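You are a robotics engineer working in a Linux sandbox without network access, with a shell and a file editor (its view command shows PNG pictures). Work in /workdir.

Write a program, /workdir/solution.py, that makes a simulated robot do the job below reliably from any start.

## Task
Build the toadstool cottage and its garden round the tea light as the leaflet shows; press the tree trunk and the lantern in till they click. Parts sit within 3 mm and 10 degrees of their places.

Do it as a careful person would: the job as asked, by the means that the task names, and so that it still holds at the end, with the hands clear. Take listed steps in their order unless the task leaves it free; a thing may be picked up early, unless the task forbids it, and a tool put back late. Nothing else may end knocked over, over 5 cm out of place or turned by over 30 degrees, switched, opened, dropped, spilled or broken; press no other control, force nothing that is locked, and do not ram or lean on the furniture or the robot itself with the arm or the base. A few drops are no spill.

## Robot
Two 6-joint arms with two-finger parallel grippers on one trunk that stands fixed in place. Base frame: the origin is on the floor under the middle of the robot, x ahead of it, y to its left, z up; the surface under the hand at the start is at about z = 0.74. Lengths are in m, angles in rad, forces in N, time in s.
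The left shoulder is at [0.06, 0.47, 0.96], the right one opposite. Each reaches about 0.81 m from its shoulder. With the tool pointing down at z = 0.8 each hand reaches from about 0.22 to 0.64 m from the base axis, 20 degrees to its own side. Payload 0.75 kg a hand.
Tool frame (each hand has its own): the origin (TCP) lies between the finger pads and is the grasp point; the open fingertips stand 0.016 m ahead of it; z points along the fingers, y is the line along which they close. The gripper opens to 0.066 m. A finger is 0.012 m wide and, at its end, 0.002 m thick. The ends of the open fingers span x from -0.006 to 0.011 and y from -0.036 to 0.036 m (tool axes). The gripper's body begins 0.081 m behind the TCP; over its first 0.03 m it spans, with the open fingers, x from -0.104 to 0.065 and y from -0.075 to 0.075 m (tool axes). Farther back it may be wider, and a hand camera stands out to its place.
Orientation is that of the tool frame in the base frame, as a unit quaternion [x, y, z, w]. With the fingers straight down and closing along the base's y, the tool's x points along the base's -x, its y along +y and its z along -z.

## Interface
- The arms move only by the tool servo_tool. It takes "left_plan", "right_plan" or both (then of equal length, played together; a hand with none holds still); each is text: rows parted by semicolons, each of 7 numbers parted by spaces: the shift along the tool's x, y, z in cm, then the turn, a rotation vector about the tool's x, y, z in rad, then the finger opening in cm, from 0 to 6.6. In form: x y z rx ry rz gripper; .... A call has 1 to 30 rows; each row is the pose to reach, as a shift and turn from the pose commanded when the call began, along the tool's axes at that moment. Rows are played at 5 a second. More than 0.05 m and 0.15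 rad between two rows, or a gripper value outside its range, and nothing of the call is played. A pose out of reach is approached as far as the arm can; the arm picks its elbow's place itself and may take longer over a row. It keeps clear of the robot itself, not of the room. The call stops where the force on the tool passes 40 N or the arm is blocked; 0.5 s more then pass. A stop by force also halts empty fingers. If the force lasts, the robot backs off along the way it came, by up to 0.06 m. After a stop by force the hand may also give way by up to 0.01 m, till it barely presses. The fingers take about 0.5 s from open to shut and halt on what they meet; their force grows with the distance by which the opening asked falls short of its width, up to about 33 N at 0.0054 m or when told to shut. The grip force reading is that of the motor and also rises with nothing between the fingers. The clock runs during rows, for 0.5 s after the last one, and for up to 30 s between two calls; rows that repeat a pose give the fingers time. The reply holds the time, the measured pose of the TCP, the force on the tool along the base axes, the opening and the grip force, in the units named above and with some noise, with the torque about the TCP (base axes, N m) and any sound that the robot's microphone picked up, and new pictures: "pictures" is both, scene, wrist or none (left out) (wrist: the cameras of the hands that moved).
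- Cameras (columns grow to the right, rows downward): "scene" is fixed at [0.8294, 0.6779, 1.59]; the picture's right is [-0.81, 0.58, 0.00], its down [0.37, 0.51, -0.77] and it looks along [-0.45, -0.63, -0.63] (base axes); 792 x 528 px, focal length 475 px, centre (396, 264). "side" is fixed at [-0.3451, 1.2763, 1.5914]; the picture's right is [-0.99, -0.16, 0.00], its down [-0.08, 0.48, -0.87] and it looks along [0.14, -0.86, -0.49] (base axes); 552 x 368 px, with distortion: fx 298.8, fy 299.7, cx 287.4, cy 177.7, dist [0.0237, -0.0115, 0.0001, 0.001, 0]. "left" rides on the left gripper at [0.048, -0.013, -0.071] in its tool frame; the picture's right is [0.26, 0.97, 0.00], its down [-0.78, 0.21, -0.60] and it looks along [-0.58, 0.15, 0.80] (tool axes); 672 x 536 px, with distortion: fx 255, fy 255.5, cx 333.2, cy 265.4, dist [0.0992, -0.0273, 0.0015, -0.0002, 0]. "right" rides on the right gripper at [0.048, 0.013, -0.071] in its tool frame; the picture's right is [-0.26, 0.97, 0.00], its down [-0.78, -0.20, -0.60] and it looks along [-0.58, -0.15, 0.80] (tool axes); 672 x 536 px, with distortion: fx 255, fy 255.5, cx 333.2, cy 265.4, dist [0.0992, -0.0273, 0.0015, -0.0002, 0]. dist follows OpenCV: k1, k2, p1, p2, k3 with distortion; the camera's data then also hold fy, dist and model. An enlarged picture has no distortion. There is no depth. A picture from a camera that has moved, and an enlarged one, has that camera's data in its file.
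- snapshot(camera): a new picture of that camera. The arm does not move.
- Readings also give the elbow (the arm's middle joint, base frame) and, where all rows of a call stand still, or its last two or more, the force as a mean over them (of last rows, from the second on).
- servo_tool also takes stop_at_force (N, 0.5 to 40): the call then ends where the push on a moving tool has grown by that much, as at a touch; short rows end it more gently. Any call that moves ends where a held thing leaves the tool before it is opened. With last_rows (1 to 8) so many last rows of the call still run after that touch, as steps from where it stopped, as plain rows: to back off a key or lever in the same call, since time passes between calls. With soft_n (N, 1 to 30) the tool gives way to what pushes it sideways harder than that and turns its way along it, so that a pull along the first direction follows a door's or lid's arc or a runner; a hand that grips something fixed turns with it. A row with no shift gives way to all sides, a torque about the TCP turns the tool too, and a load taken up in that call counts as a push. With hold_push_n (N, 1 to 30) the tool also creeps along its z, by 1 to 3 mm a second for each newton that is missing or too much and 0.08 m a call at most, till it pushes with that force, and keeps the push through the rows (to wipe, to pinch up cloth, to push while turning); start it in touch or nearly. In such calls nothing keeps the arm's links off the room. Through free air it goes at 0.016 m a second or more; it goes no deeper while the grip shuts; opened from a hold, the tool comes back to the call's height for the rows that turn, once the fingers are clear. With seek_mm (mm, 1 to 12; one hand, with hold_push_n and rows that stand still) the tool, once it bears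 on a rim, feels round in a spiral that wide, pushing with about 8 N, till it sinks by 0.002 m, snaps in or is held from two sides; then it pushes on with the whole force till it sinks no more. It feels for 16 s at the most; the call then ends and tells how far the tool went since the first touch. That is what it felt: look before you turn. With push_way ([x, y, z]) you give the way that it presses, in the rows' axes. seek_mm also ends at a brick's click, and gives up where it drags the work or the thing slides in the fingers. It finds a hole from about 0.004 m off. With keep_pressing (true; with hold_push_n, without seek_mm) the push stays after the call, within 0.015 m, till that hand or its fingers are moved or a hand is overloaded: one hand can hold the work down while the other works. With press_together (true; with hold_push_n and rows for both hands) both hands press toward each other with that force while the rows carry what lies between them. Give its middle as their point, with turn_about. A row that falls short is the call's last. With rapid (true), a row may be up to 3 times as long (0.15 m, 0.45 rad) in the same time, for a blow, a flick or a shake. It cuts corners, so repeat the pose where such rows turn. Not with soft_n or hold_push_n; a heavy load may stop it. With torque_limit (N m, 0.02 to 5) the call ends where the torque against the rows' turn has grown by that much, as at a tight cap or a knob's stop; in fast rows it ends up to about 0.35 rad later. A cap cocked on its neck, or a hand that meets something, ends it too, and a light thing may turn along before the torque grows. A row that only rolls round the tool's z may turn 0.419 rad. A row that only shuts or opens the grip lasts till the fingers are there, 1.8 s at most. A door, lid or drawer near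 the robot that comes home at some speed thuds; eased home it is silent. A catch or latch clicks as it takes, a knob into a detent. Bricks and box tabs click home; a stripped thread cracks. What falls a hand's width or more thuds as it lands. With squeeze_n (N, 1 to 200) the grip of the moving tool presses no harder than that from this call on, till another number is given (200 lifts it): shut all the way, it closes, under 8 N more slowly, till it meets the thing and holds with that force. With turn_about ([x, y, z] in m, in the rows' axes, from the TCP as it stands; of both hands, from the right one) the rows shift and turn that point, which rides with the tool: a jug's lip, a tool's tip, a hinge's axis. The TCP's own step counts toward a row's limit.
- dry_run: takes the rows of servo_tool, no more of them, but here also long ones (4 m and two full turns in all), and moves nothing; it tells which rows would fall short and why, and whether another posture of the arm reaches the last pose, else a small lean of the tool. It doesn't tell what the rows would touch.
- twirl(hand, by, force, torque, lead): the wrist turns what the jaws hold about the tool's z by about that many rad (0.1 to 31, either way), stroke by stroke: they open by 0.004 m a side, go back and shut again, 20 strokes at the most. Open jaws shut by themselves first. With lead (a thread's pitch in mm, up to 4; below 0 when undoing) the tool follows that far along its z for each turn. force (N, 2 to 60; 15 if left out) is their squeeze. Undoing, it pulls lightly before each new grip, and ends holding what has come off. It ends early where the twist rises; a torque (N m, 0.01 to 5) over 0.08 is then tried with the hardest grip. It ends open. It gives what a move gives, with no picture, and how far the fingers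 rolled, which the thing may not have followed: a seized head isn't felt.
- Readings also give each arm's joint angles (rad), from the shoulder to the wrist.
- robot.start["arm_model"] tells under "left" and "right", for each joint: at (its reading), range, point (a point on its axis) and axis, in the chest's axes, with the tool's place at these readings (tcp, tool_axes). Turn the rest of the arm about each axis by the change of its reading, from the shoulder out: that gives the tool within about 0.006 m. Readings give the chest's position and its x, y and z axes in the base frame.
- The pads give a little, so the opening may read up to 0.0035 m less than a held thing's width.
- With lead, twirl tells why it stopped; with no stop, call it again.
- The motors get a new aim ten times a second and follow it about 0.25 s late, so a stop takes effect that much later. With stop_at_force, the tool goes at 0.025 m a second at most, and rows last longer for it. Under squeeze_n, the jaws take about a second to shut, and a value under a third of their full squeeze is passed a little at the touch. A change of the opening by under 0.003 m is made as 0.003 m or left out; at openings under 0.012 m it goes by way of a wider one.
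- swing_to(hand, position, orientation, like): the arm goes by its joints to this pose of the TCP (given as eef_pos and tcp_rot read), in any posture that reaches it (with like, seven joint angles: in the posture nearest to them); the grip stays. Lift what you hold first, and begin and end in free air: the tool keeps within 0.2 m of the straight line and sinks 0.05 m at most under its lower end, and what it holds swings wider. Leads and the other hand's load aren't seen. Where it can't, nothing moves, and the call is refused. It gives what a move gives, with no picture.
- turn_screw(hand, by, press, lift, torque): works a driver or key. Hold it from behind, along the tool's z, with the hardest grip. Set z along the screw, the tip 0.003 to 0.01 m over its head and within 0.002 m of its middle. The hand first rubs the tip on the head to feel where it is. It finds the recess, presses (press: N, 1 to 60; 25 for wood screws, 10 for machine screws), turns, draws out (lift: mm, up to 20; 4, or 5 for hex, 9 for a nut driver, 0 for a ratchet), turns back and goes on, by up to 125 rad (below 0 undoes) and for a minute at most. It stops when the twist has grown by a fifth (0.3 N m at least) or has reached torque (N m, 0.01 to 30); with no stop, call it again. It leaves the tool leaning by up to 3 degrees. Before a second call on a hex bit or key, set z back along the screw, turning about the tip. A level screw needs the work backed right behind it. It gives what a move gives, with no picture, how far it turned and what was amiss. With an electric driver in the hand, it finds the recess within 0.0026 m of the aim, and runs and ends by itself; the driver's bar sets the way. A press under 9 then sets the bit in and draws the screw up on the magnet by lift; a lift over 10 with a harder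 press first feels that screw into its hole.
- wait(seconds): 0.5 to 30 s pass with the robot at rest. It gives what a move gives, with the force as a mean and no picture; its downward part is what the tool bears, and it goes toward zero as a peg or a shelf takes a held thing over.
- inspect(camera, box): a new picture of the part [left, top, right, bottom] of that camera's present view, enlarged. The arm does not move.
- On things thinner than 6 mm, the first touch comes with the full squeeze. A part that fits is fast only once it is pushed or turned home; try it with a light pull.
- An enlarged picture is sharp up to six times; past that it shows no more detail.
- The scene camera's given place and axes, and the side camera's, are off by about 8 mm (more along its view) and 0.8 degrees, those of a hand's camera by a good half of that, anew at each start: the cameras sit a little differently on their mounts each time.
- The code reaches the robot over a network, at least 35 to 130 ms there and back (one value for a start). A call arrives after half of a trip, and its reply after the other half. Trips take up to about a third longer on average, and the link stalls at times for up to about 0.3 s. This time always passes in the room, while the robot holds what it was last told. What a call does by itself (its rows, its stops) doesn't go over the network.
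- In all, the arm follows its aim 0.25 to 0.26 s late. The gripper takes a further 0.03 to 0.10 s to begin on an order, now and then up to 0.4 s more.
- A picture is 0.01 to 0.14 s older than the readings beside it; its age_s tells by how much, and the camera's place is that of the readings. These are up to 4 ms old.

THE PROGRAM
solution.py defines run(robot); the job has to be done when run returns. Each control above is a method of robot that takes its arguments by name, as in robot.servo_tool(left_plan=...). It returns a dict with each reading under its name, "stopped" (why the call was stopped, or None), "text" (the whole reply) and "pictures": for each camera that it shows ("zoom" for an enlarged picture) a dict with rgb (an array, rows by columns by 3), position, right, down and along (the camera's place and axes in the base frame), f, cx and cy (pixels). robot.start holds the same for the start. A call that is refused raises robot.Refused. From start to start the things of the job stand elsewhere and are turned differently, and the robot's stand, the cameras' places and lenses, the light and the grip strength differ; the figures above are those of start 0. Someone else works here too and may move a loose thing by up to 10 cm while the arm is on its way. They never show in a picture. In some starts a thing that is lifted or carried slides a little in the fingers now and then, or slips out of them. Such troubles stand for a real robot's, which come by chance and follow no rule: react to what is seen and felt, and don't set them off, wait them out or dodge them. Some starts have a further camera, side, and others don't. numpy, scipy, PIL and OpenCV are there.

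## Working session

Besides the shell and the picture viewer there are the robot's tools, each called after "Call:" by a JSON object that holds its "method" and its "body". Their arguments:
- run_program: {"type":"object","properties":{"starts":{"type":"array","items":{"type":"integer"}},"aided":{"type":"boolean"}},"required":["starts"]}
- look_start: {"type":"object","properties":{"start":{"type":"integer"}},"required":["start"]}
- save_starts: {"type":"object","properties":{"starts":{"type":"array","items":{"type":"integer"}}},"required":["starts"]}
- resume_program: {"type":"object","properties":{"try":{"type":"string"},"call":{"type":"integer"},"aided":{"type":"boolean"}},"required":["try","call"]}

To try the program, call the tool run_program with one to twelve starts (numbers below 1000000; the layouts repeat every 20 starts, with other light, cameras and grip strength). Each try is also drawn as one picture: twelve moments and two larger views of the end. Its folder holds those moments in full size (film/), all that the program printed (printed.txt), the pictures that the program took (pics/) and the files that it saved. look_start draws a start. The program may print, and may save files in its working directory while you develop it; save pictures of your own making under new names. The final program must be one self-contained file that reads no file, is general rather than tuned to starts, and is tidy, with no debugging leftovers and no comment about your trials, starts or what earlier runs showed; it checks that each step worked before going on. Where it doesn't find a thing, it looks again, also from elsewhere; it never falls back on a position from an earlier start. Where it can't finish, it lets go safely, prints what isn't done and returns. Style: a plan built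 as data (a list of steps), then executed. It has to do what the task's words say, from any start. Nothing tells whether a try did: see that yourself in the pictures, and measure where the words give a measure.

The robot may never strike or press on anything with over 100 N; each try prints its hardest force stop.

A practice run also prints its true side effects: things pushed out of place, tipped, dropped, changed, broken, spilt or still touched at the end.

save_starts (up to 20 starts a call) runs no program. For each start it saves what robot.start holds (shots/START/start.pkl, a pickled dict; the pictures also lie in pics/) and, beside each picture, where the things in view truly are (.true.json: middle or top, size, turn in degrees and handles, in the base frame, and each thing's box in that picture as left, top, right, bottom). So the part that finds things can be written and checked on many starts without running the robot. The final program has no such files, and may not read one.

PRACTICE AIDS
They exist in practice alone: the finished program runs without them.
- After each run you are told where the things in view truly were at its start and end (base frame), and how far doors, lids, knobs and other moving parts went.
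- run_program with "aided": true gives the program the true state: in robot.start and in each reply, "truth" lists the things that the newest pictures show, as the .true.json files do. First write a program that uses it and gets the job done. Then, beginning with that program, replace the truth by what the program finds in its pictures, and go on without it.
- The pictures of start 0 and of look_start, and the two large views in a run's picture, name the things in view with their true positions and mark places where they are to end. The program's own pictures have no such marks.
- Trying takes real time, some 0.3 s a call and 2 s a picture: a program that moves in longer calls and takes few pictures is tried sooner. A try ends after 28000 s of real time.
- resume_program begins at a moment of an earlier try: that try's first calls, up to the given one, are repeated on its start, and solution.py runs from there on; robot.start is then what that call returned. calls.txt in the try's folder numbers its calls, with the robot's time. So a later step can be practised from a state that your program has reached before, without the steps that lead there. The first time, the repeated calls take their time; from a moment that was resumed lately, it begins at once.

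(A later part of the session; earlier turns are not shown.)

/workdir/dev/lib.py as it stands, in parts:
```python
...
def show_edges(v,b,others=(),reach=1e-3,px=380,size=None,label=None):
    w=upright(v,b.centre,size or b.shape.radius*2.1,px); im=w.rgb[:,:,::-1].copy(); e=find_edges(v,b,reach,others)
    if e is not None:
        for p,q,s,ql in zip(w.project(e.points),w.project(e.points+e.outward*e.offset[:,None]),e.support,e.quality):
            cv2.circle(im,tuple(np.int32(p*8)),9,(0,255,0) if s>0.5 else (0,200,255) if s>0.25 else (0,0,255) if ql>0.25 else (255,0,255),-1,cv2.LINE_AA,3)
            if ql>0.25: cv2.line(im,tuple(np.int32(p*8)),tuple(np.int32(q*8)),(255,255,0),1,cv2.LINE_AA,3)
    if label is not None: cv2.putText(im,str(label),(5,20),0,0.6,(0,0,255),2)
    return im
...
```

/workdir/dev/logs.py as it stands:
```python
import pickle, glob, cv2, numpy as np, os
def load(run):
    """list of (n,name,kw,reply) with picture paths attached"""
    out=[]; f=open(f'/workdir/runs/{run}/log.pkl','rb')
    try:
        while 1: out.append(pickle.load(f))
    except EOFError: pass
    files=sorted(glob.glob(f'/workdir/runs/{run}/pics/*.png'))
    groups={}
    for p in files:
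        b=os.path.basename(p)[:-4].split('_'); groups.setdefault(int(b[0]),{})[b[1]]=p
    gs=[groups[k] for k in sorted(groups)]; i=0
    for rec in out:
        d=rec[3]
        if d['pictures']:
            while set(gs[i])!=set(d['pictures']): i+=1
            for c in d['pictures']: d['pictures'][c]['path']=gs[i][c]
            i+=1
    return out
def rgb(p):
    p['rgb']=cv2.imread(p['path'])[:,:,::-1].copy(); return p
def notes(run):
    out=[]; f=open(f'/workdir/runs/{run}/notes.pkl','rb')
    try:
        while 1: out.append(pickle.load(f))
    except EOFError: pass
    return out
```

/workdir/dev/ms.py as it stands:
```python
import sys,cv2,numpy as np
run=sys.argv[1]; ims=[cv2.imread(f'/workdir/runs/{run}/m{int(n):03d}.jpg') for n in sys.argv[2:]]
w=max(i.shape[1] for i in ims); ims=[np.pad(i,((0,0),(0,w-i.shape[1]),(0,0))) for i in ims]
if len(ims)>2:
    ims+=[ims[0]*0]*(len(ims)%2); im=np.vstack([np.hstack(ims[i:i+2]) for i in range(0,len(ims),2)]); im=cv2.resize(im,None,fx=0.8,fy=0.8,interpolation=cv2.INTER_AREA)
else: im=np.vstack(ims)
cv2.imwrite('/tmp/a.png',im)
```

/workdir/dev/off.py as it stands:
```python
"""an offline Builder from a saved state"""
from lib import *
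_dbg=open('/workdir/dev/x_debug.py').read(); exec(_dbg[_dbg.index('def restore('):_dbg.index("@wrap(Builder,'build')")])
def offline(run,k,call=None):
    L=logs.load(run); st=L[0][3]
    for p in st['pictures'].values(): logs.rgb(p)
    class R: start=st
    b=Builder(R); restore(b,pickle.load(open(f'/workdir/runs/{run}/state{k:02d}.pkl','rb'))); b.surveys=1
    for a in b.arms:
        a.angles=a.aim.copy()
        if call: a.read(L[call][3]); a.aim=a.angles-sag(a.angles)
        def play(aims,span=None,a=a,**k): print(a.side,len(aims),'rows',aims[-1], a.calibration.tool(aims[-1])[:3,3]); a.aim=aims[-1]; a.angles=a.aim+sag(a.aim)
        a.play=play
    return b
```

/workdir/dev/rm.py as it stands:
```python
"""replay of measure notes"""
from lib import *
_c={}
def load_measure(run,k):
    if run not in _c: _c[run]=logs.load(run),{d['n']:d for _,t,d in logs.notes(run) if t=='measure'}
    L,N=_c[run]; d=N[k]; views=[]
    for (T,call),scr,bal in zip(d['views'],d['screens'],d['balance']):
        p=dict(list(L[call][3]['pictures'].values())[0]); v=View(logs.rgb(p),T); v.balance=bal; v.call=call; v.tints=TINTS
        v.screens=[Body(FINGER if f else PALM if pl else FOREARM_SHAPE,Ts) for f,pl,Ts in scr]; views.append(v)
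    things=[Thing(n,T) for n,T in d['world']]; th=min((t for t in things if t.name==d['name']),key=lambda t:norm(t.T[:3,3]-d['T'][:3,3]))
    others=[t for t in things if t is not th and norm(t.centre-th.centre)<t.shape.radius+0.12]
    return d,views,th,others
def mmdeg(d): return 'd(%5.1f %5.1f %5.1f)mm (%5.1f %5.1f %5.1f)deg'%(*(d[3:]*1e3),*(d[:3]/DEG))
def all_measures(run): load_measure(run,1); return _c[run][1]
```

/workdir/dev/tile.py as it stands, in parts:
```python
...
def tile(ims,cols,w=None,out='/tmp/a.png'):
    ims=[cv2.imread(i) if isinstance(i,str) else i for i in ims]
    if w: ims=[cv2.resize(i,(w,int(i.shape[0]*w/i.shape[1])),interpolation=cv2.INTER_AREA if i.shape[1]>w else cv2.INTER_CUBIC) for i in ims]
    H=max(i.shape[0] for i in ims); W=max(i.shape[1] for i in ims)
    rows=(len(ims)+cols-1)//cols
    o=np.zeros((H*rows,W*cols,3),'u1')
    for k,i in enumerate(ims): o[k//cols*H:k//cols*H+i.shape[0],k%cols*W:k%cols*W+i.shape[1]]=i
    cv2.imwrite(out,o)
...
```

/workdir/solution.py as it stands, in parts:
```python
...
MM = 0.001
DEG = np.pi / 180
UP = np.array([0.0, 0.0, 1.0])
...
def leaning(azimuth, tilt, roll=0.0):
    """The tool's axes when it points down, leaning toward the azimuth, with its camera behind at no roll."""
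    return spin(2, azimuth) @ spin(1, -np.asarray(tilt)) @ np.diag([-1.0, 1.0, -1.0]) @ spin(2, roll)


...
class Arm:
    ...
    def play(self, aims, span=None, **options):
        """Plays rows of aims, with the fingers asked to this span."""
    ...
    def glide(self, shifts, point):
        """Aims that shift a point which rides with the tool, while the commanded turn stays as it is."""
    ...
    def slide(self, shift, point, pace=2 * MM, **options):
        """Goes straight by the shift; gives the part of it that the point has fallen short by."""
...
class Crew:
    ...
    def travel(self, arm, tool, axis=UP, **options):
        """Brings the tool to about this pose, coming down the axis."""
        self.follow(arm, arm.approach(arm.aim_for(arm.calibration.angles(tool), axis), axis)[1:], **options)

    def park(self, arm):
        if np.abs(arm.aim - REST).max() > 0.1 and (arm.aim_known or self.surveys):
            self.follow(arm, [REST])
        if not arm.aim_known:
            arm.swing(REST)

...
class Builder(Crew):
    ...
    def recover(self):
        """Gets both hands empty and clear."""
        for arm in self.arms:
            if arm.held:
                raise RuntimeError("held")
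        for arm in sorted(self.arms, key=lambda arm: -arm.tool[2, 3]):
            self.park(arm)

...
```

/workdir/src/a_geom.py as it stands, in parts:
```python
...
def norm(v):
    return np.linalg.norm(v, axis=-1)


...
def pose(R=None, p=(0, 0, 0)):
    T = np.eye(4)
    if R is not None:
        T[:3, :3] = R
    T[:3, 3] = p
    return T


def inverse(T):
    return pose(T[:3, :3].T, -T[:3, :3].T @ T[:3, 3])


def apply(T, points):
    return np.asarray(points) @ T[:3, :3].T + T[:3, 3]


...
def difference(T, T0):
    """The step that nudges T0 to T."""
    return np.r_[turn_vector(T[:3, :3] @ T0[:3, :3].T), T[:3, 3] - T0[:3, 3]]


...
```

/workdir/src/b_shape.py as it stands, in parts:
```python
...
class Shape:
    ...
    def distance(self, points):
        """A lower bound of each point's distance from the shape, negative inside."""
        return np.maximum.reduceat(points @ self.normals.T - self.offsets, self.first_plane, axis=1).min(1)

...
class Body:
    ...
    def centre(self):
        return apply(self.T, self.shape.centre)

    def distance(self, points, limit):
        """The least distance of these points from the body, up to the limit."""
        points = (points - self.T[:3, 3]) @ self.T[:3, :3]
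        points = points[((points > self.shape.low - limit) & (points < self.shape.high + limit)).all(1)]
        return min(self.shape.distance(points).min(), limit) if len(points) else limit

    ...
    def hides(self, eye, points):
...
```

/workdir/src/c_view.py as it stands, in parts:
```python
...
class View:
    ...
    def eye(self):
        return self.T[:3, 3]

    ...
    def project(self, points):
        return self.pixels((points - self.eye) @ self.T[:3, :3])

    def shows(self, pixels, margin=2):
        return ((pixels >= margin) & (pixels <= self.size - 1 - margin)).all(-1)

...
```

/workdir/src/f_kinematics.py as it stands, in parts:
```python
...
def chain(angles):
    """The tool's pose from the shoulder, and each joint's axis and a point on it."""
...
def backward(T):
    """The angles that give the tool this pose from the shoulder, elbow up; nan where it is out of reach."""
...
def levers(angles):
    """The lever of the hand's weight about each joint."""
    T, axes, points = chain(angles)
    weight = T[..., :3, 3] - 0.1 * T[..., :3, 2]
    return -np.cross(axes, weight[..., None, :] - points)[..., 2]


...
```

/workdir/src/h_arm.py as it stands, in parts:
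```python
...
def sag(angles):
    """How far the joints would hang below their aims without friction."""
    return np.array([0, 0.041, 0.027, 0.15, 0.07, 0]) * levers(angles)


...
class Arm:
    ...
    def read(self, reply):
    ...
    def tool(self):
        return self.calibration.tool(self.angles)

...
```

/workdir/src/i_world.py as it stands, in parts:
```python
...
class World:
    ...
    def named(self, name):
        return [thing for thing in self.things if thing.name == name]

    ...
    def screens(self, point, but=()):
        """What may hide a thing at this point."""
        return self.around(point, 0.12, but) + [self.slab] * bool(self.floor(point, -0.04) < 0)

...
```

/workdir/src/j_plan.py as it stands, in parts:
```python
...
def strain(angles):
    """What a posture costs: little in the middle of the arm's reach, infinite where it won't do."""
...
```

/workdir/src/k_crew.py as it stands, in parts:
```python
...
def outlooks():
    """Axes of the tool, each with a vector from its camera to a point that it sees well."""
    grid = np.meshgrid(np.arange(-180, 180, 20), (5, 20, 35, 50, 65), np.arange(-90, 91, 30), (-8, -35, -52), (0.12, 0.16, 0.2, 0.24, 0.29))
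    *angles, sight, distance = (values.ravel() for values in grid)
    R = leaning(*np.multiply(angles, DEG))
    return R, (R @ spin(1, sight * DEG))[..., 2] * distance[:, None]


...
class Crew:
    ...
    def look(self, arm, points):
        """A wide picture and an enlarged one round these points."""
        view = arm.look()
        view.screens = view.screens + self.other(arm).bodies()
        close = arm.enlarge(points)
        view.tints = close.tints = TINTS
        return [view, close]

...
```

Call:
{"method": "resume_program", "body": {"try": "018_start8", "call": 237}}

```text
start 8: the program ran to its end; ended at 901 s after 165 calls; force stops 0; side effects: none; picture: runs/019_start8/film.png
truly, at the start (base frame, m): electric tea light middle [0.384, -0.14, 0.764], turned 39.0 degrees; cottage wall middle [0.455, 0.165, 0.774], turned -82.0 degrees; brown door panel middle [0.379, 0.243, 0.767], turned -165.0 degrees; blue window panel middle [0.309, 0.225, 0.759], turned 67.0 degrees; blue window panel middle [0.338, 0.166, 0.759], turned 176.0 degrees; red toadstool roof middle [0.35, -0.227, 0.774], turned -101.0 degrees; white roof spot middle [0.6, 0.202, 0.75], turned 163.0 degrees; white roof spot middle [0.443, 0.331, 0.759], turned 176.0 degrees; white roof spot middle [0.578, 0.116, 0.759], turned 141.0 degrees; white roof spot middle [0.587, 0.274, 0.75], turned -147.0 degrees; large tree tier middle [0.268, 0.089, 0.757], turned -105.0 degrees; medium tree tier middle [0.6, -0.29, 0.752], turned 152.0 degrees; small tree tier middle [0.45, 0.255, 0.761], turned -90.0 degrees; white fence middle [0.545, -0.165, 0.771], turned -90.0 degrees; white fence middle [0.545, -0.24, 0.771], turned -90.0 degrees; tree trunk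 middle [0.545, -0.3, 0.788], turned -90.0 degrees
truly, at the end (base frame, m): cottage wall middle [0.487, 0.024, 0.794], turned -90.0 degrees; brown door panel middle [0.463, 0.023, 0.794], turned -91.0 degrees; blue window panel middle [0.487, 0.048, 0.801], turned 180.0 degrees; red toadstool roof middle [0.488, 0.024, 0.837], turned 180.0 degrees; white roof spot middle [0.6, 0.202, 0.75], turned 163.0 degrees; white roof spot middle [0.461, 0.024, 0.837], turned -167.0 degrees; white roof spot middle [0.578, 0.116, 0.759], turned 141.0 degrees; white roof spot middle [0.587, 0.274, 0.75], turned -148.0 degrees; large tree tier middle [0.268, 0.089, 0.757], turned -105.0 degrees; medium tree tier middle [0.6, -0.29, 0.752], turned 152.0 degrees; small tree tier middle [0.45, 0.255, 0.761], turned -90.0 degrees; white fence middle [0.545, -0.165, 0.771], turned -90.0 degrees; white fence middle [0.545, -0.24, 0.771], turned -90.0 degrees; tree trunk middle [0.545, -0.3, 0.788], turned -90.0 degrees; garden lantern middle [0.383, -0.327, 0.756], turned -71.0 degrees; pink mailer right inner wall middle [0.395, 0.676, 0.741], turned to 0.0 degrees (shut 90.0, open 0.0)
truly, parts that move: pink mailer right inner wall turns from 90 (shut) to 0 (open) degrees: 0 at the start, 0 to 0 on the way, 0 at the end
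( -0.0  -0.1   1.6)mm ( -0.7  -6.7  -0.3)deg
[85] ===== 7 spot real 339 clock 629.7
[85] PICK spot left [587.69 284.06   1.41] tilt 4 w 16.6 open 27.6 q [-0.31  0.94  1.04 -0.12  1.12 -0.21]
spot: the left arm has no place to look from
[113] SURVEY new: [] lack [] moved [('rack', np.float64(1.9))]
[113] ===== 7 spot real 418 clock 723.8
[113] PICK spot left [587.68 284.17   1.45] tilt 4 w 16.6 open 27.6 q [-0.31  0.92  1.07 -0.11  1.08 -0.22]
spot: the left arm has no place to look from
[139] SURVEY new: [] lack [] moved [('rack', np.float64(2.5))]
[139] ===== 7 spot real 493 clock 810.7
[139] PICK spot left [587.89 284.07   1.31] tilt 5 w 16.6 open 27.6 q [-0.31  0.91  1.09 -0.11  1.06 -0.22]
spot: the left arm has no place to look from
[165] SURVEY new: [] lack [] moved []
[165] ===== 7 spot real 568 clock 901.4
[165] PICK spot left [587.84 284.02   1.51] tilt 5 w 16.6 open 27.6 q [-0.32  0.9   1.1  -0.1   1.04 -0.23]
spot: the left arm has no place to look from
[165] END real 570
                                                                                                                                                                                                                                                                                                                                                                                                                                                                                                                                                                                                                                                                                                                                                                                                                                                                                                                                                                                                                                                                                                                                                                                                                                                                                                                                                                                                                                                          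                                                                                                  .
```

```bash
cd /workdir && sed -n '/===== 6/,/===== 7/p' runs/019_start8/printed.txt | cut -c1-170; grep SEATED runs/019_start8/printed.txt
```

```text
[47] ===== 6 spot real 252 clock 560.1
[47] PICK spot left [448.04 341.11  10.06] tilt 1 w 16.6 open 27.6 q [-0.32  0.5   1.86 -0.06  0.77 -0.03]
[50]   m19 spot s=0.87 n=183 d(  0.0   0.0  -0.0)mm ( -0.1   0.4  -0.4)deg doubt 0.47
[53]   m20 spot s=0.92 n=347 d( -0.1  -0.1  -0.1)mm ( -0.1   0.1  -5.2)deg doubt 0.20
[54]   correct left d(  0.3   0.1  -1.1)mm (  0.1  -0.1  -5.0)deg
[55]   slide left [  0.59  -0.08 -11.59] short [-0.04  0.58 -0.13] F [ 1.  -0.2  1.6] lag [-2.23 -5.05 -1.    1.82 -2.8  -2.94]
[56]   m21 spot s=0.91 n=178 d( -0.1   0.0  -0.1)mm (  0.1   0.4   0.0)deg doubt 0.47
[57]   fingers left span 0.0 opening 15.2 grip 17.0
[58]   slide left [ 0.  0. 35.] short [-1.15 -0.27  0.02] F [-0.4  0.5 -3.2] lag [ -2.74 -30.38 -12.18   4.71   3.5   -6.24]
[59]   m22 spot s=0.84 n=143 d(  0.3   0.1   0.7)mm (  2.6   0.2  -0.8)deg doubt 0.82
[59]   grip vs plan  pad in thing [-0.46  0.24 16.83]
[59] PLACE spot [471.05  34.34  78.13] tilt 25 drop 3 open 28.2 q [-0.93  0.75  1.16  0.32  0.96 -0.96]
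[64]   m23 roof s=0.86 n=370 d(  0.1   0.0   0.2)mm ( -0.2   0.1  -0.1)deg doubt 0.10
[64]   m24 spot s=0.91 n=247 d(  0.2   0.2  -0.0)mm (  0.5  -1.5  -0.0)deg doubt 0.35
[65]   correct left d( -0.2   0.2  -3.0)mm ( -0.3   1.8  -0.2)deg
[68]   m25 roof s=0.89 n=336 d(  0.0   0.1  -0.1)mm (  0.1   0.0   0.0)deg doubt 0.10
[68]   m26 spot s=0.92 n=242 d(  0.2   0.0  -0.1)mm ( -0.5  -0.1   0.7)deg doubt 0.34
[69]   correct left d(  0.1  -0.1  -1.1)mm (  0.0   0.0   0.0)deg
[72]   m27 roof s=0.89 n=322 d( -0.1   0.0   0.1)mm (  0.2  -0.0  -0.0)deg doubt 0.10
[72]   m28 spot s=0.92 n=245 d( -0.1  -0.1   0.2)mm ( -1.1   0.1   2.6)deg doubt 0.35
[73]   slide left [ 3.   -0.03 -6.75] short [-0.43 -0.56  0.4 ] F [-3.8  4.3  1.4] lag [  2.29  -7.49 -14.94   0.85  -4.84  -0.76]
[76]   m29 spot s=0.92 n=216 d(  0.4  -0.0   0.1)mm ( -0.5  -1.4   1.1)deg doubt 0.46
[77]   slide left [ 2.75 -0.03 -6.17] short [ 0.42  0.67 -1.32] F [-3.3  3.5  0.3] lag [  3.16  -5.65 -13.82   2.35  -6.28  -1.14]
[80]   m30 spot s=0.94 n=203 d( -0.2   0.2  -0.1)mm ( -1.0   0.5   3.0)deg doubt 0.59
[81]   fingers left span 28.2 opening 28.2 grip 0.0
[82]   slide left [-10.17   0.11  22.84] short [ 0.34 -0.51  1.11] F [ 5.2 -6.3 -2.3] lag [ -1.91 -38.54  -1.88   1.46   3.26  -0.96]
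[85]   m31 roof s=0.91 n=284 d( -0.2  -0.0  -0.2)mm (  0.1   0.0   0.3)deg doubt 0.11
[85]   m32 spot s=0.95 n=254 d( -0.7  -0.4   2.3)mm ( -0.8  -5.7  -0.3)deg doubt 0.44
[85] SEATED spot d( -0.0  -0.1   1.6)mm ( -0.7  -6.7  -0.3)deg
[85] ===== 7 spot real 339 clock 629.7
[47] SEATED roof d(  0.6   0.3   0.0)mm (  0.6   0.1  -0.2)deg
[85] SEATED spot d( -0.0  -0.1   1.6)mm ( -0.7  -6.7  -0.3)deg
```

```bash
cd /workdir && dev/py dev/ms.py 019_start8 27 28 30 32
```

```text
(no output)
```

View /tmp/a.png

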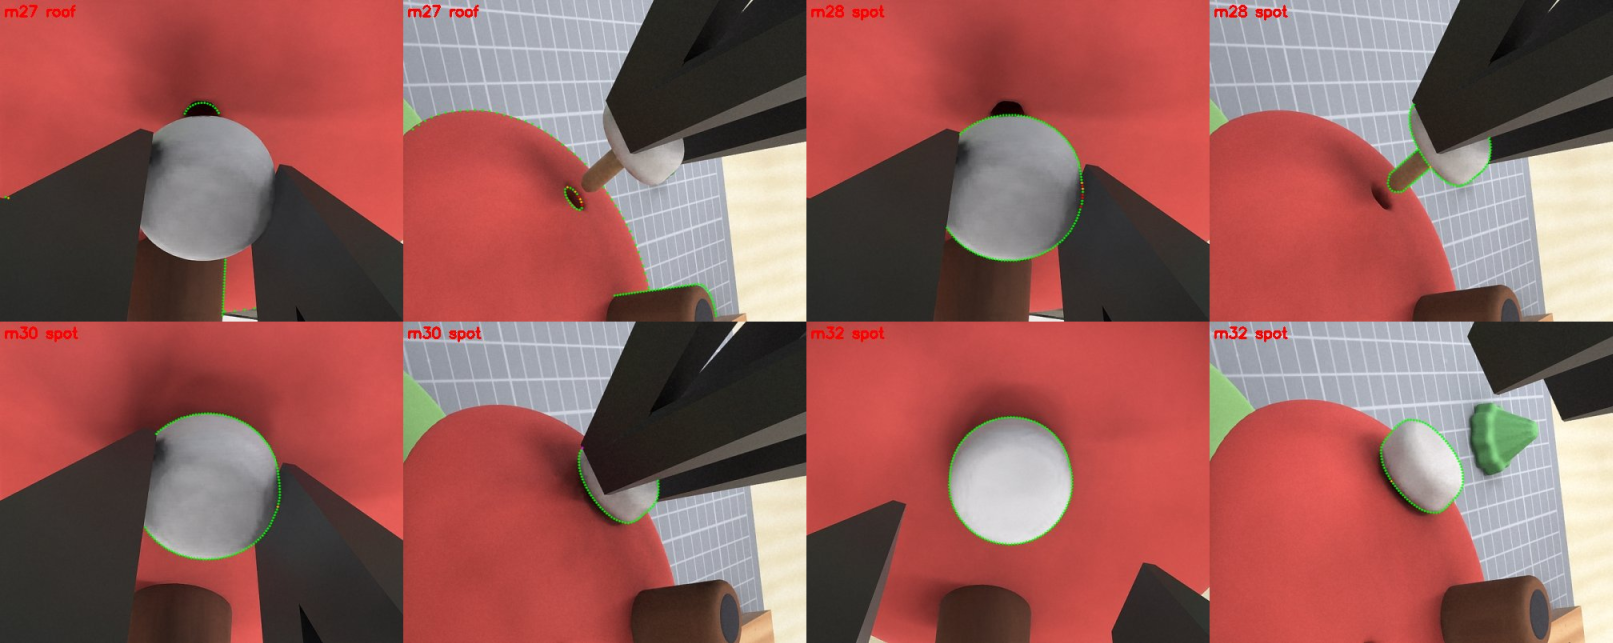

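```bash
cd /workdir && cat > dev/t_watch.py <<'E'
from off import *
b=offline('019_start8',7); arm=b.arms[0]; body=max(b.world.named('spot'),key=lambda t:t.centre[1])
point, mount = apply(body.T, body.shape.centre * (1, 1, 0.5)), arm.calibration.mount
print(point,b.world.mat,[(l.shape.low,l.shape.high) for l in b.world.leaflets])
others = b.world.screens(point, [body])
Rr, sights = outlooks()
tools = np.tile(np.eye(4), (len(Rr), 1, 1))
tools[:, :3, :3], tools[:, :3, 3] = Rr, point - sights - Rr @ mount[:3, 3]
angles = arm.calibration.angles(tools)
ok=np.isfinite(strain(angles)); print(len(ok),ok.sum()); ok&=(tools[:, 2, 3] > 0.03) & (point[2] - sights[:, 2] > 0.07); print(ok.sum())
ch=np.nonzero(ok)[0]
for o in others: print(getattr(o,'name',o is b.world.slab),o.hides(point, point - sights[ch]).sum(), o.distance(point[None],1))
E
dev/py dev/t_watch.py
```

```text
Traceback (most recent call last):
  File "/workdir/dev/t_watch.py", line 2, in <module>
    b=offline('019_start8',7); arm=b.arms[0]; body=max(b.world.named('spot'),key=lambda t:t.centre[1])
  File "/workdir/dev/off.py", line 8, in offline
    b=Builder(R); restore(b,pickle.load(open(f'/workdir/runs/{run}/state{k:02d}.pkl','rb'))); b.surveys=1
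  File "/workdir/src/k_crew.py", line 53, in __init__
    self.arms = [Arm(robot, side) for side in ("left", "right")]
                 ~~~^^^^^^^^^^^^^
  File "/workdir/src/h_arm.py", line 62, in __init__
    mount = inverse(shifted(forward(self.angles), self.socket)) @ given_pose(robot.start["pictures"][side])
                                                                             ~~~~~~~~~~~~~~~~~~~~~~~^^^^^^
KeyError: 'left'
```

```bash
cd /workdir && python - <<'E'
p='dev/off.py'; s=open(p).read()
s=s.replace("""st=L[0][3]
    for p in st['pictures'].values(): logs.rgb(p)
""","""st=pickle.load(open(f'/workdir/runs/{run}/state{k:02d}.pkl','rb')).get('first') or L[0][3]
    for p in st['pictures'].values(): p['rgb']=np.zeros((536,672,3),'u1')
""")
open(p,'w').write(s)
E
dev/py dev/t_watch.py
```

```text
[ 0.59  0.28 -0.  ] [[ 0.27 -0.33]
 [ 0.59  0.35]] [(array([ 0.68, -0.33, -0.01]), array([0.94, 0.33, 0.17]))]
9450 3833
2513
rack 438 0.019028294923040305
small tier 0 0.10467683709567674
spot 0 0.06604687284319216
False 0 0.12971787466560908
True 2513 -0.003015539892969343
```

```bash
cd /workdir && cat >> dev/t_watch.py <<'E'
np.set_printoptions(precision=4)
print(body.T,b.world.mat)
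L=logs.load('019_start8'); ims=[]
for rec in L[140:166]:
    if 'left' in rec[3]['pictures']:
        logs.rgb(rec[3]['pictures']['left']); arm.read(rec[3]); v=arm.look()
        if v.shows(v.project(body.centre),10) and norm(v.eye-body.centre)<0.27: ims.append(show_edges(v,body,others,size=0.05,px=330))
cv2.imwrite('/tmp/a.png',tile(ims[:8],4) if len(ims)>4 else np.hstack(ims))
E
cat dev/tile.py; dev/py dev/t_watch.py | tail -7
```

```text
import sys,cv2,numpy as np
def tile(ims,cols,w=None,out='/tmp/a.png'):
    ims=[cv2.imread(i) if isinstance(i,str) else i for i in ims]
    if w: ims=[cv2.resize(i,(w,int(i.shape[0]*w/i.shape[1])),interpolation=cv2.INTER_AREA if i.shape[1]>w else cv2.INTER_CUBIC) for i in ims]
    H=max(i.shape[0] for i in ims); W=max(i.shape[1] for i in ims)
    rows=(len(ims)+cols-1)//cols
    o=np.zeros((H*rows,W*cols,3),'u1')
    for k,i in enumerate(ims): o[k//cols*H:k//cols*H+i.shape[0],k%cols*W:k%cols*W+i.shape[1]]=i
    cv2.imwrite(out,o)
if __name__=='__main__':
    tile(sys.argv[3:],int(sys.argv[1]),int(sys.argv[2]) or None)
False 0 0.12971787466560908
True 2513 -0.003015539892969343
[[ 0.8997 -0.0578  0.4326  0.5835]
 [ 0.0634  0.998   0.0015  0.284 ]
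 [-0.4318  0.026   0.9016 -0.0075]
 [ 0.      0.      0.      1.    ]] [[ 0.271 -0.329]
 [ 0.591  0.351]]
```

```bash
cd /workdir && sed -i 's/^cv2.imwrite(.*tile.*/tile(ims[:8],4)/' dev/t_watch.py && dev/py dev/t_watch.py | tail -1; python -c "
import json
for t in json.load(open('shots/8/pics/000_scene.true.json'))['things']:
    if 'spot' in t['name']: print(t)"
```

```text
 [ 0.591  0.351]]
{'name': 'white roof spot', 'centre': [0.6, 0.202, 0.75], 'size': [0.017, 0.017, 0.02], 'yaw': 163.0, 'tilt': 0, 'foot_top_z': [0.74, 0.76], 'box': [181, 433, 192, 444]}
{'name': 'white roof spot', 'centre': [0.443, 0.331, 0.759], 'size': [0.017, 0.017, 0.02], 'yaw': 176.0, 'tilt': 0, 'foot_top_z': [0.749, 0.769], 'box': [286, 465, 297, 477]}
{'name': 'white roof spot', 'centre': [0.578, 0.116, 0.759], 'size': [0.017, 0.017, 0.02], 'yaw': 141.0, 'tilt': 0, 'foot_top_z': [0.749, 0.769], 'box': [190, 390, 200, 401]}
{'name': 'white roof spot', 'centre': [0.587, 0.274, 0.75], 'size': [0.017, 0.017, 0.02], 'yaw': -147.0, 'tilt': 20, 'foot_top_z': [0.736, 0.763], 'box': [193, 464, 204, 476]}
```

View /tmp/a.png

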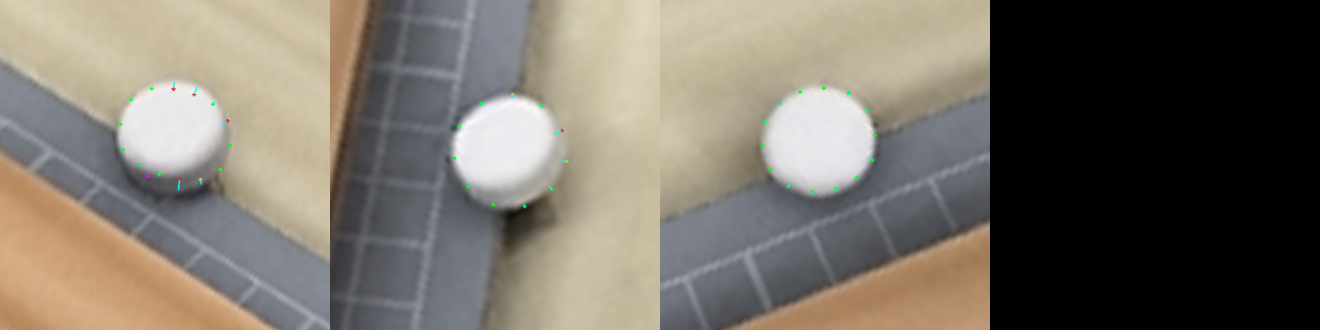

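```bash
cd /workdir && cat > /tmp/t.py <<'E'
from off import *
from rm import *
for run,k,side,ms in (('018_start8',4,0,range(17,33)),('018_start8',5,1,range(39,51)),('019_start8',6,0,range(23,31)),('017_start8',2,0,range(5,15))):
    try: b=offline(run,k)
    except Exception as e: print(e); continue
    arm=b.arms[side]; L=logs.load(run); N=all_measures(run); prev=None
    for m in ms:
        d=N[m]
        if d['name'] in ('wall','base') or (d['name']=='roof' and k==6): continue
        call=d['views'][0][1]; arm.read(L[call][3]); g=inverse(arm.tool)@d['T']
        if prev is not None: print(m,d['name'],'part vs readings',(d['T'][:3,3]-(arm.tool@prev)[:3,3])*1e3, 'cam',mmdeg(difference(d['views'][0][0],arm.tool@arm.calibration.mount)))
        prev=g
E
dev/py /tmp/t.py; grep -c . runs/018_start8/calls.txt; dev/py -c "
from lib import *
L=logs.load('018_start8'); import collections
c=collections.defaultdict(list)
for n,name,kw,d,dt in L[1:]: c[name,len(d['pictures'])].append((dt,sum(v.count(';')+1 for k,v in kw.items() if k.endswith('plan'))))
for k,v in c.items(): print(k,len(v),np.mean(v,0),np.sum(v,0))"
```

```text
20 window part vs readings [ 0.16 -0.09 -0.37] cam d(  0.3   0.2  -0.0)mm (  0.0   0.0   0.0)deg
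22 window part vs readings [-0.2  -0.31 -0.19] cam d(  0.1   0.0  -0.1)mm ( -0.0   0.1   0.1)deg
24 window part vs readings [-0.04  0.19  0.37] cam d(  0.1   0.2   0.2)mm ( -0.0   0.0  -0.0)deg
26 window part vs readings [ 0.32 -0.08 -0.38] cam d(  0.3   0.1   0.0)mm ( -0.1   0.0   0.0)deg
28 window part vs readings [-0.54  0.1   0.26] cam d(  0.0   0.2   0.1)mm ( -0.0   0.0   0.0)deg
30 window part vs readings [ 0.14 -0.22 -0.06] cam d(  0.1   0.0  -0.1)mm ( -0.1   0.0   0.0)deg
31 window part vs readings [ 0.46  0.12 -0.05] cam d(  0.1   0.2   0.0)mm ( -0.0   0.0   0.0)deg
32 window part vs readings [0.1  0.4  0.21] cam d(  0.2   0.2   0.1)mm ( -0.0   0.0  -0.0)deg
42 roof part vs readings [ 0.    0.16 -0.2 ] cam d( -0.1   0.2  -0.1)mm (  0.0   0.0  -0.1)deg
44 roof part vs readings [-0.32  0.03 -0.05] cam d( -0.4   0.2  -0.1)mm (  0.0   0.1  -0.1)deg
46 roof part vs readings [ 0.02 -0.08  0.05] cam d( -0.3   0.1  -0.2)mm (  0.0   0.1  -0.0)deg
48 roof part vs readings [ 0.59  0.25 -0.05] cam d(  0.2   0.4  -0.1)mm (  0.0   0.0  -0.0)deg
49 roof part vs readings [-0.15 -0.12 -0.08] cam d( -0.1   0.3  -0.3)mm ( -0.0  -0.0  -0.0)deg
50 roof part vs readings [-0.22 -0.33  0.39] cam d( -0.3   0.2  -0.1)mm ( -0.0  -0.1  -0.1)deg
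26 spot part vs readings [ 0.44  0.17 -0.21] cam d(  0.4   0.2  -0.0)mm ( -0.0   0.1   0.0)deg
28 spot part vs readings [ 0.05 -0.1   0.25] cam d(  0.5   0.5   0.1)mm ( -0.1   0.1  -0.1)deg
29 spot part vs readings [-0.04 -0.28  0.09] cam d(  0.0   0.0   0.0)mm ( -0.0   0.1  -0.0)deg
30 spot part vs readings [0.05 0.46 0.04] cam d(  0.2   0.2   0.1)mm ( -0.0   0.0   0.0)deg
8 door part vs readings [-0.04 -0.02 -0.08] cam d(  0.2  -0.3   0.0)mm (  0.1  -0.0   0.0)deg
10 door part vs readings [-0.19  0.02 -0.24] cam d(  0.1  -0.3  -0.1)mm (  0.1  -0.0   0.1)deg
12 door part vs readings [ 0.19  0.05 -0.02] cam d(  0.1  -0.2  -0.2)mm (  0.1  -0.0   0.0)deg
13 door part vs readings [0.01 0.17 0.06] cam d(  0.0  -0.1  -0.1)mm (  0.1  -0.0   0.1)deg
14 door part vs readings [-0.14 -0.49  0.63] cam d( -0.1  -0.1  -0.0)mm ( -0.1   0.0   0.1)deg
285
('servo_tool', 0) 18 [ 3.79 16.5 ] [ 68.21 297.  ]
('servo_tool', 1) 62 [2.97 7.87] [183.9 488. ]
('inspect', 1) 58 [0.99 0.  ] [57.59  0.  ]
```

```bash
cd /workdir && cat dev/aims.py; cat > /tmp/t.py <<'E'
from lib import *
import re
X=[]
for run in ('016_start8','017_start8','018_start8','019_start8'):
    L=logs.load(run)
    for line in open(f'runs/{run}/printed.txt'):
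        m=re.match(r'\[(\d+)\]\s+slide (\w+).*lag \[(.*)\]',line)
        if m:
            r=L[int(m[1])][3]; side=m[2]; lag=np.array(m[3].split(),float)*1e-3
            if abs(lag).max()>0.1: continue
            sock=np.array([0.06,0.47 if side=='left' else -0.47,0.96])
            q=backward(pose(Rotation.from_quat(r[side+'_tcp_rot']).as_matrix(),r[side+'_eef_pos']-sock)); T,ax,pts=chain(q)
            F=np.array(r.get(side+'_mean force',r[side+'_ft_force'])); M=np.array(r[side+'_ft_torque'])
            tau=np.cross(ax,T[:3,3]-pts)@F+ax@M
            X.append((lag,tau,levers(q)))
X=np.array(X); np.set_printoptions(precision=3)
for j in range(6):
    A=np.c_[X[:,0,j],X[:,2,j],np.ones(len(X))]; c=np.linalg.lstsq(A,-X[:,1,j],rcond=None)[0]; print(j,c,np.std(A@c+X[:,1,j]),np.std(X[:,1,j]))
E
dev/py /tmp/t.py
```

```text
from lib import *
def track(run):
    """per servo call: side, aims of all rows (n,6), readings"""
    L=logs.load(run); aim={}; out=[]
    for n,name,kw,r,dt in L:
        def q(s):
            g=1 if s=='right' else -1; v=r[s+'_joint angles']; return np.array([g*v[0],v[1],v[3],g*v[4],v[5],g*v[6]])
        if name=='swing_to':
            s=kw['hand']; g=1 if s=='right' else -1; aim[s]=pose(Rotation.from_quat(kw['orientation']).as_matrix(),np.array(kw['position'])-[0.06,-0.47*g,0.96])
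        if name=='servo_tool':
            for s in('left','right'):
                if s+'_plan' in kw and s in aim:
                    rows=np.array([[float(x) for x in t.split()] for t in kw[s+'_plan'].split(';')])
                    Ts=np.array([aim[s]@pose(turn(w[3:6]),w[:3]/100) for w in rows]); aim[s]=Ts[-1]
                    out.append((n,s,backward(Ts),q(s),r,kw))
    return out
if __name__=='__main__':
    a,b=map(int,sys.argv[2:4]); last={}
    for n,s,A,q,r,kw in track(sys.argv[1]):
        if a<=n<=b and s in last:
            k=max(0,len(A)-9)
            print(n,s[0],len(A),'daim',(A[-1]-last[s][0])*1e3,'dq',(q-last[s][1])*1e3,'lag',(A[-1]-q)*1e3,'final',np.round((A[-1]-A[k])*1e3))
        last[s]=A[-1],q
0 [-7.338  0.    -0.018] 0.11404101020972675 0.11464002326827274
1 [82.835  6.349 -1.456] 0.9401626251341606 1.6467452967210279
2 [76.46   4.074 -0.394] 0.7712109855252401 0.9571749980689216
3 [-10.962  -1.461   0.004] 0.07355708552519205 0.08006665087560784
4 [49.465  4.239  0.076] 0.40683190044562767 0.49217245074470484
5 [-2.413  0.    -0.002] 0.023227817592290433 0.024399993900735363
```

```bash
cd /workdir && cat > /tmp/x_stiff.py <<'E'
def work(s,plan):
    arm=s.arms[0]; s.park(s.arms[1]); out=[]
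    for az,tilt,roll in ((0,5,0),(-60,40,0),(60,35,0),(-140,30,30)):
        T=pose(leaning(az*DEG,tilt*DEG,roll*DEG),(0.39,0.2,0.035))
        if not np.isfinite(strain(arm.calibration.angles(T))): continue
        s.travel(arm,T,span=0); tip=apply(arm.tool,[0.003,0,0.016]); arm.slide(-UP*(tip[2]-0.002),tip)
        for k in range(9):
            arm.play([arm.aim]*3)
            out.append((arm.aim.copy(),arm.angles.copy(),arm.reply['left_mean force'],arm.reply['left_ft_torque']))
            if norm(arm.force)>27: break
            try: arm.slide(-UP*0.004,tip)
            except Mishap as e: print(e); break
        arm.slide(UP*0.06,tip,4*MM)
    pickle.dump(out,open('stiff.pkl','wb'))
Builder.work=work
E
dev/go 019_start8 7 10; dev/py -c "
import pickle; print([(n,T[:3,3].round(3)) for n,T,h in pickle.load(open('runs/019_start8/state07.pkl','rb'))['things'] if h is None and T[1,3]>0])"; cat runs/019_start8/offset; cat /tmp/x_stiff.py >> solution.py
```

```text
resume 019_start8 at call 402
2107 lines
[('base', array([0.48 , 0.01 , 0.001])), ('rack', array([0.55 , 0.229, 0.   ])), ('large tier', array([0.273, 0.099, 0.   ])), ('small tier', array([ 0.455,  0.265, -0.   ])), ('spot', array([ 0.583,  0.126, -0.   ])), ('spot', array([ 0.605,  0.212, -0.009])), ('spot', array([ 0.583,  0.284, -0.008]))]
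237
```

```bash
cd /workdir && cat > /tmp/x_stiff.py <<'E'
def work(s,plan):
    s.recover(); arm=s.arms[0]; out=[]
    for az,tilt,roll in ((0,5,0),(-110,35,0),(0,30,0),(-60,30,60)):
        T=pose(leaning(az*DEG,tilt*DEG,roll*DEG),(0.335,0.0,0.045))
        if not np.isfinite(strain(arm.calibration.angles(T))): print('skip',az); continue
        s.travel(arm,T,span=0); tip=apply(arm.tool,[0.003,0,0.016])
        for k in range(22):
            arm.play([arm.aim]*3)
            out.append((arm.aim.copy(),arm.angles.copy(),arm.reply['left_mean force'],arm.reply['left_ft_torque']))
            if norm(arm.force)>26: break
            try: arm.play(arm.glide(np.outer([0.5,1],-UP*0.004),tip))
            except Mishap as e: print(e); break
        arm.slide(UP*0.07,tip,4*MM)
    pickle.dump(out,open('stiff.pkl','wb'))
Builder.work=work
E
dev/go; cat /tmp/x_stiff.py >> solution.py
```

```text
2107 lines
```

Call:
{"method": "run_program", "body": {"starts": [8]}}

```text
start 8: the program ran to its end; ended at 136 s after 88 calls; force stops 0; side effects: none; picture: runs/020_start8/film.png
truly, at the start (base frame, m): electric tea light middle [0.384, -0.14, 0.764], turned 39.0 degrees; cottage wall middle [0.455, 0.165, 0.774], turned -82.0 degrees; brown door panel middle [0.379, 0.243, 0.767], turned -165.0 degrees; blue window panel middle [0.309, 0.225, 0.759], turned 67.0 degrees; blue window panel middle [0.338, 0.166, 0.759], turned 176.0 degrees; red toadstool roof middle [0.35, -0.227, 0.774], turned -101.0 degrees; white roof spot middle [0.6, 0.202, 0.75], turned 163.0 degrees; white roof spot middle [0.443, 0.331, 0.759], turned 176.0 degrees; white roof spot middle [0.578, 0.116, 0.759], turned 141.0 degrees; white roof spot middle [0.587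, 0.274, 0.75], turned -147.0 degrees; large tree tier middle [0.268, 0.089, 0.757], turned -105.0 degrees; medium tree tier middle [0.6, -0.29, 0.752], turned 152.0 degrees; small tree tier middle [0.45, 0.255, 0.761], turned -90.0 degrees; white fence middle [0.545, -0.165, 0.771], turned -90.0 degrees; white fence middle [0.545, -0.24, 0.771], turned -90.0 degrees; tree trunk middle [0.545, -0.3, 0.788], turned -90.0 degrees
truly, at the end (base frame, m): electric tea light middle [0.384, -0.141, 0.764], turned 39.0 degrees; cottage wall middle [0.455, 0.165, 0.774], turned -82.0 degrees; brown door panel middle [0.379, 0.242, 0.767], turned -165.0 degrees; blue window panel middle [0.309, 0.224, 0.759], turned 67.0 degrees; blue window panel middle [0.338, 0.165, 0.759], turned 176.0 degrees; red toadstool roof middle [0.351, -0.228, 0.774], turned -101.0 degrees; white roof spot middle [0.6, 0.202, 0.75], turned 163.0 degrees; white roof spot middle [0.443, 0.331, 0.759], turned 176.0 degrees; white roof spot middle [0.578, 0.116, 0.759], turned 141.0 degrees; white roof spot middle [0.587, 0.274, 0.75], turned -149.0 degrees; large tree tier middle [0.268, 0.088, 0.757], turned -105.0 degrees; medium tree tier middle [0.6, -0.29, 0.752], turned 153.0 degrees; small tree tier middle [0.45, 0.255, 0.761], turned -90.0 degrees; white fence middle [0.546, -0.165, 0.771], turned -90.0 degrees; white fence middle [0.546, -0.24, 0.771], turned -90.0 degrees; tree trunk middle [0.546, -0.3, 0.788], turned -90.0 degrees
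[3]   fingers left span 0.0 opening 0.0 grip 18.8
[25]   slide left [ 0.  0. 70.] short [-1.34  1.38 13.7 ] F [ 0.9 -1.4 -3.2] lag [  0.33 -38.91 -13.55  -3.6    2.49   4.25]
[26]   fingers left span 0.0 opening 0.0 grip 18.8
[44]   slide left [ 0.  0. 70.] short [-0.06  1.46 10.98] F [ 0.1 -0.6 -3.3] lag [ -2.62 -40.14 -11.16   4.37  -0.86  -8.57]
[45]   fingers left span 0.0 opening 0.0 grip 18.9
[67]   slide left [ 0.  0. 70.] short [-1.44 -0.08 13.5 ] F [ 0.2  0.  -3.6] lag [ -0.5  -39.88 -11.35   3.59   3.86   0.01]
[68]   fingers left span 0.0 opening 0.0 grip 18.5
[88]   slide left [ 0.  0. 70.] short [ 1.04  1.1  12.13] F [-0.6 -0.9 -3.5] lag [ -0.68 -37.18 -14.35   3.72   5.6   -7.13]
[88] END real 151
                                                                                                                                                                                                                                                                                                                                                                                                                                                                                                                                                                                                                                                                                                                                                                                                                                                                                                                                                                                                                                                                                                                                                                                                                                                                                                                                                                                                                                                                                                                                                            .
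```

```bash
cd /workdir && cat > /tmp/t.py <<'E'
from lib import *
D=pickle.load(open('runs/020_start8/stiff.pkl','rb')); X=[]
for aim,q,F,M in D:
    T,ax,pts=chain(q); tau=np.cross(ax,T[:3,3]-pts)@np.array(F)+ax@np.array(M); lag=aim-q+sag(q)
    X.append((lag,-tau))
    if norm(np.array(F))>3.5: print(np.round(F,1),'lag',lag*1e3,'tau',-tau,'z %.1f'%(T[2,3]*1e3))
X=np.array(X)
for j in range(6):
    A=np.c_[X[:,0,j],np.ones(len(X))]; c=np.linalg.lstsq(A,X[:,1,j],rcond=None)[0]; print(j,c,np.std(A@c-X[:,1,j]),np.std(X[:,1,j]))
E
dev/py /tmp/t.py
```

```text
[-1.7  2.5  8.7] lag [-0.35 18.36  5.02 -1.93 -7.38  0.  ] tau [ 0.13  3.99  1.21 -0.   -0.7  -0.04] z -192.7
[-5.1  9.2 12.9] lag [ -0.27  25.28   5.74  -1.48 -14.92  -2.76] tau [-0.11  4.79 -0.22 -0.   -2.2  -0.04] z -192.8
[-5.3  9.5 18.9] lag [ -0.37  32.22   6.81  -0.99 -22.79  -5.73] tau [-0.09  7.83  1.15 -0.06 -2.39 -0.05] z -192.8
[-7.7 13.4 24.6] lag [  0.2   39.52   6.63  -2.7  -29.04  -4.9 ] tau [-0.05  9.87  1.01 -0.07 -3.39 -0.06] z -192.9
[-4.7  8.1  8.8] lag [ 0.71 19.08 -0.59 -1.37 -7.67  7.41] tau [-0.02  2.9  -0.9  -0.13 -1.48  0.04] z -185.3
[-7.6 13.5 15.6] lag [ 0.13 28.   -3.77 -1.7  -9.9  15.29] tau [-0.22  5.36 -1.18 -0.14 -2.35  0.1 ] z -185.4
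[-11.1  20.1  24.2] lag [ -2.46  34.88  -4.48   3.37 -18.26  16.17] tau [-0.31  8.58 -1.42 -0.14 -3.56  0.12] z -185.4
[-4.   5.7  8.6] lag [ 0.04 22.39 -0.36 -1.89 -7.24 -5.86] tau [ 0.27  3.16 -0.15  0.01 -1.24 -0.03] z -195.3
[-7.9 13.5 16.6] lag [  1.41  29.21   0.09  -2.68 -15.29 -10.09] tau [ 0.02  5.69 -1.08  0.01 -2.79 -0.09] z -195.4
[-10.2  16.2  22.3] lag [  2.98  36.62  -0.98  -4.63 -22.27 -14.92] tau [ 0.32  7.98 -0.81 -0.09 -3.46 -0.13] z -195.5
[-1.7  3.1  3.8] lag [ 0.73 11.3   6.51 -2.21 -8.67  0.55] tau [-0.09  1.27 -0.32  0.03 -0.37  0.04] z -191.9
[-3.4  6.3  8.9] lag [  0.61  19.67   6.47  -2.41 -15.05   0.68] tau [-0.18  3.22 -0.26  0.01 -0.59  0.04] z -192.0
[-7.4 13.4 17.5] lag [ -0.09  28.29   3.33   1.03 -16.29   2.57] tau [-0.37  6.25 -0.85  0.01 -1.21  0.07] z -192.4
[-10.4  17.6  23.6] lag [  1.1   36.95   2.51 -10.74 -19.71  15.47] tau [-0.09  8.58 -0.97 -0.03 -1.52  0.03] z -192.3
0 [60.01 -0.02] 0.14138153436820505 0.16258202803800492
1 [335.84  -3.75] 0.6009040731472163 2.75571055353689
2 [101.68  -0.28] 0.4869983431323613 0.6323656568092076
3 [ 6.17 -0.01] 0.06311744010277935 0.06523136579698992
4 [123.04   0.14] 0.59131657734787 1.077096731958445
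5 [6.12 0.  ] 0.03195951111892486 0.04717175746189518
```

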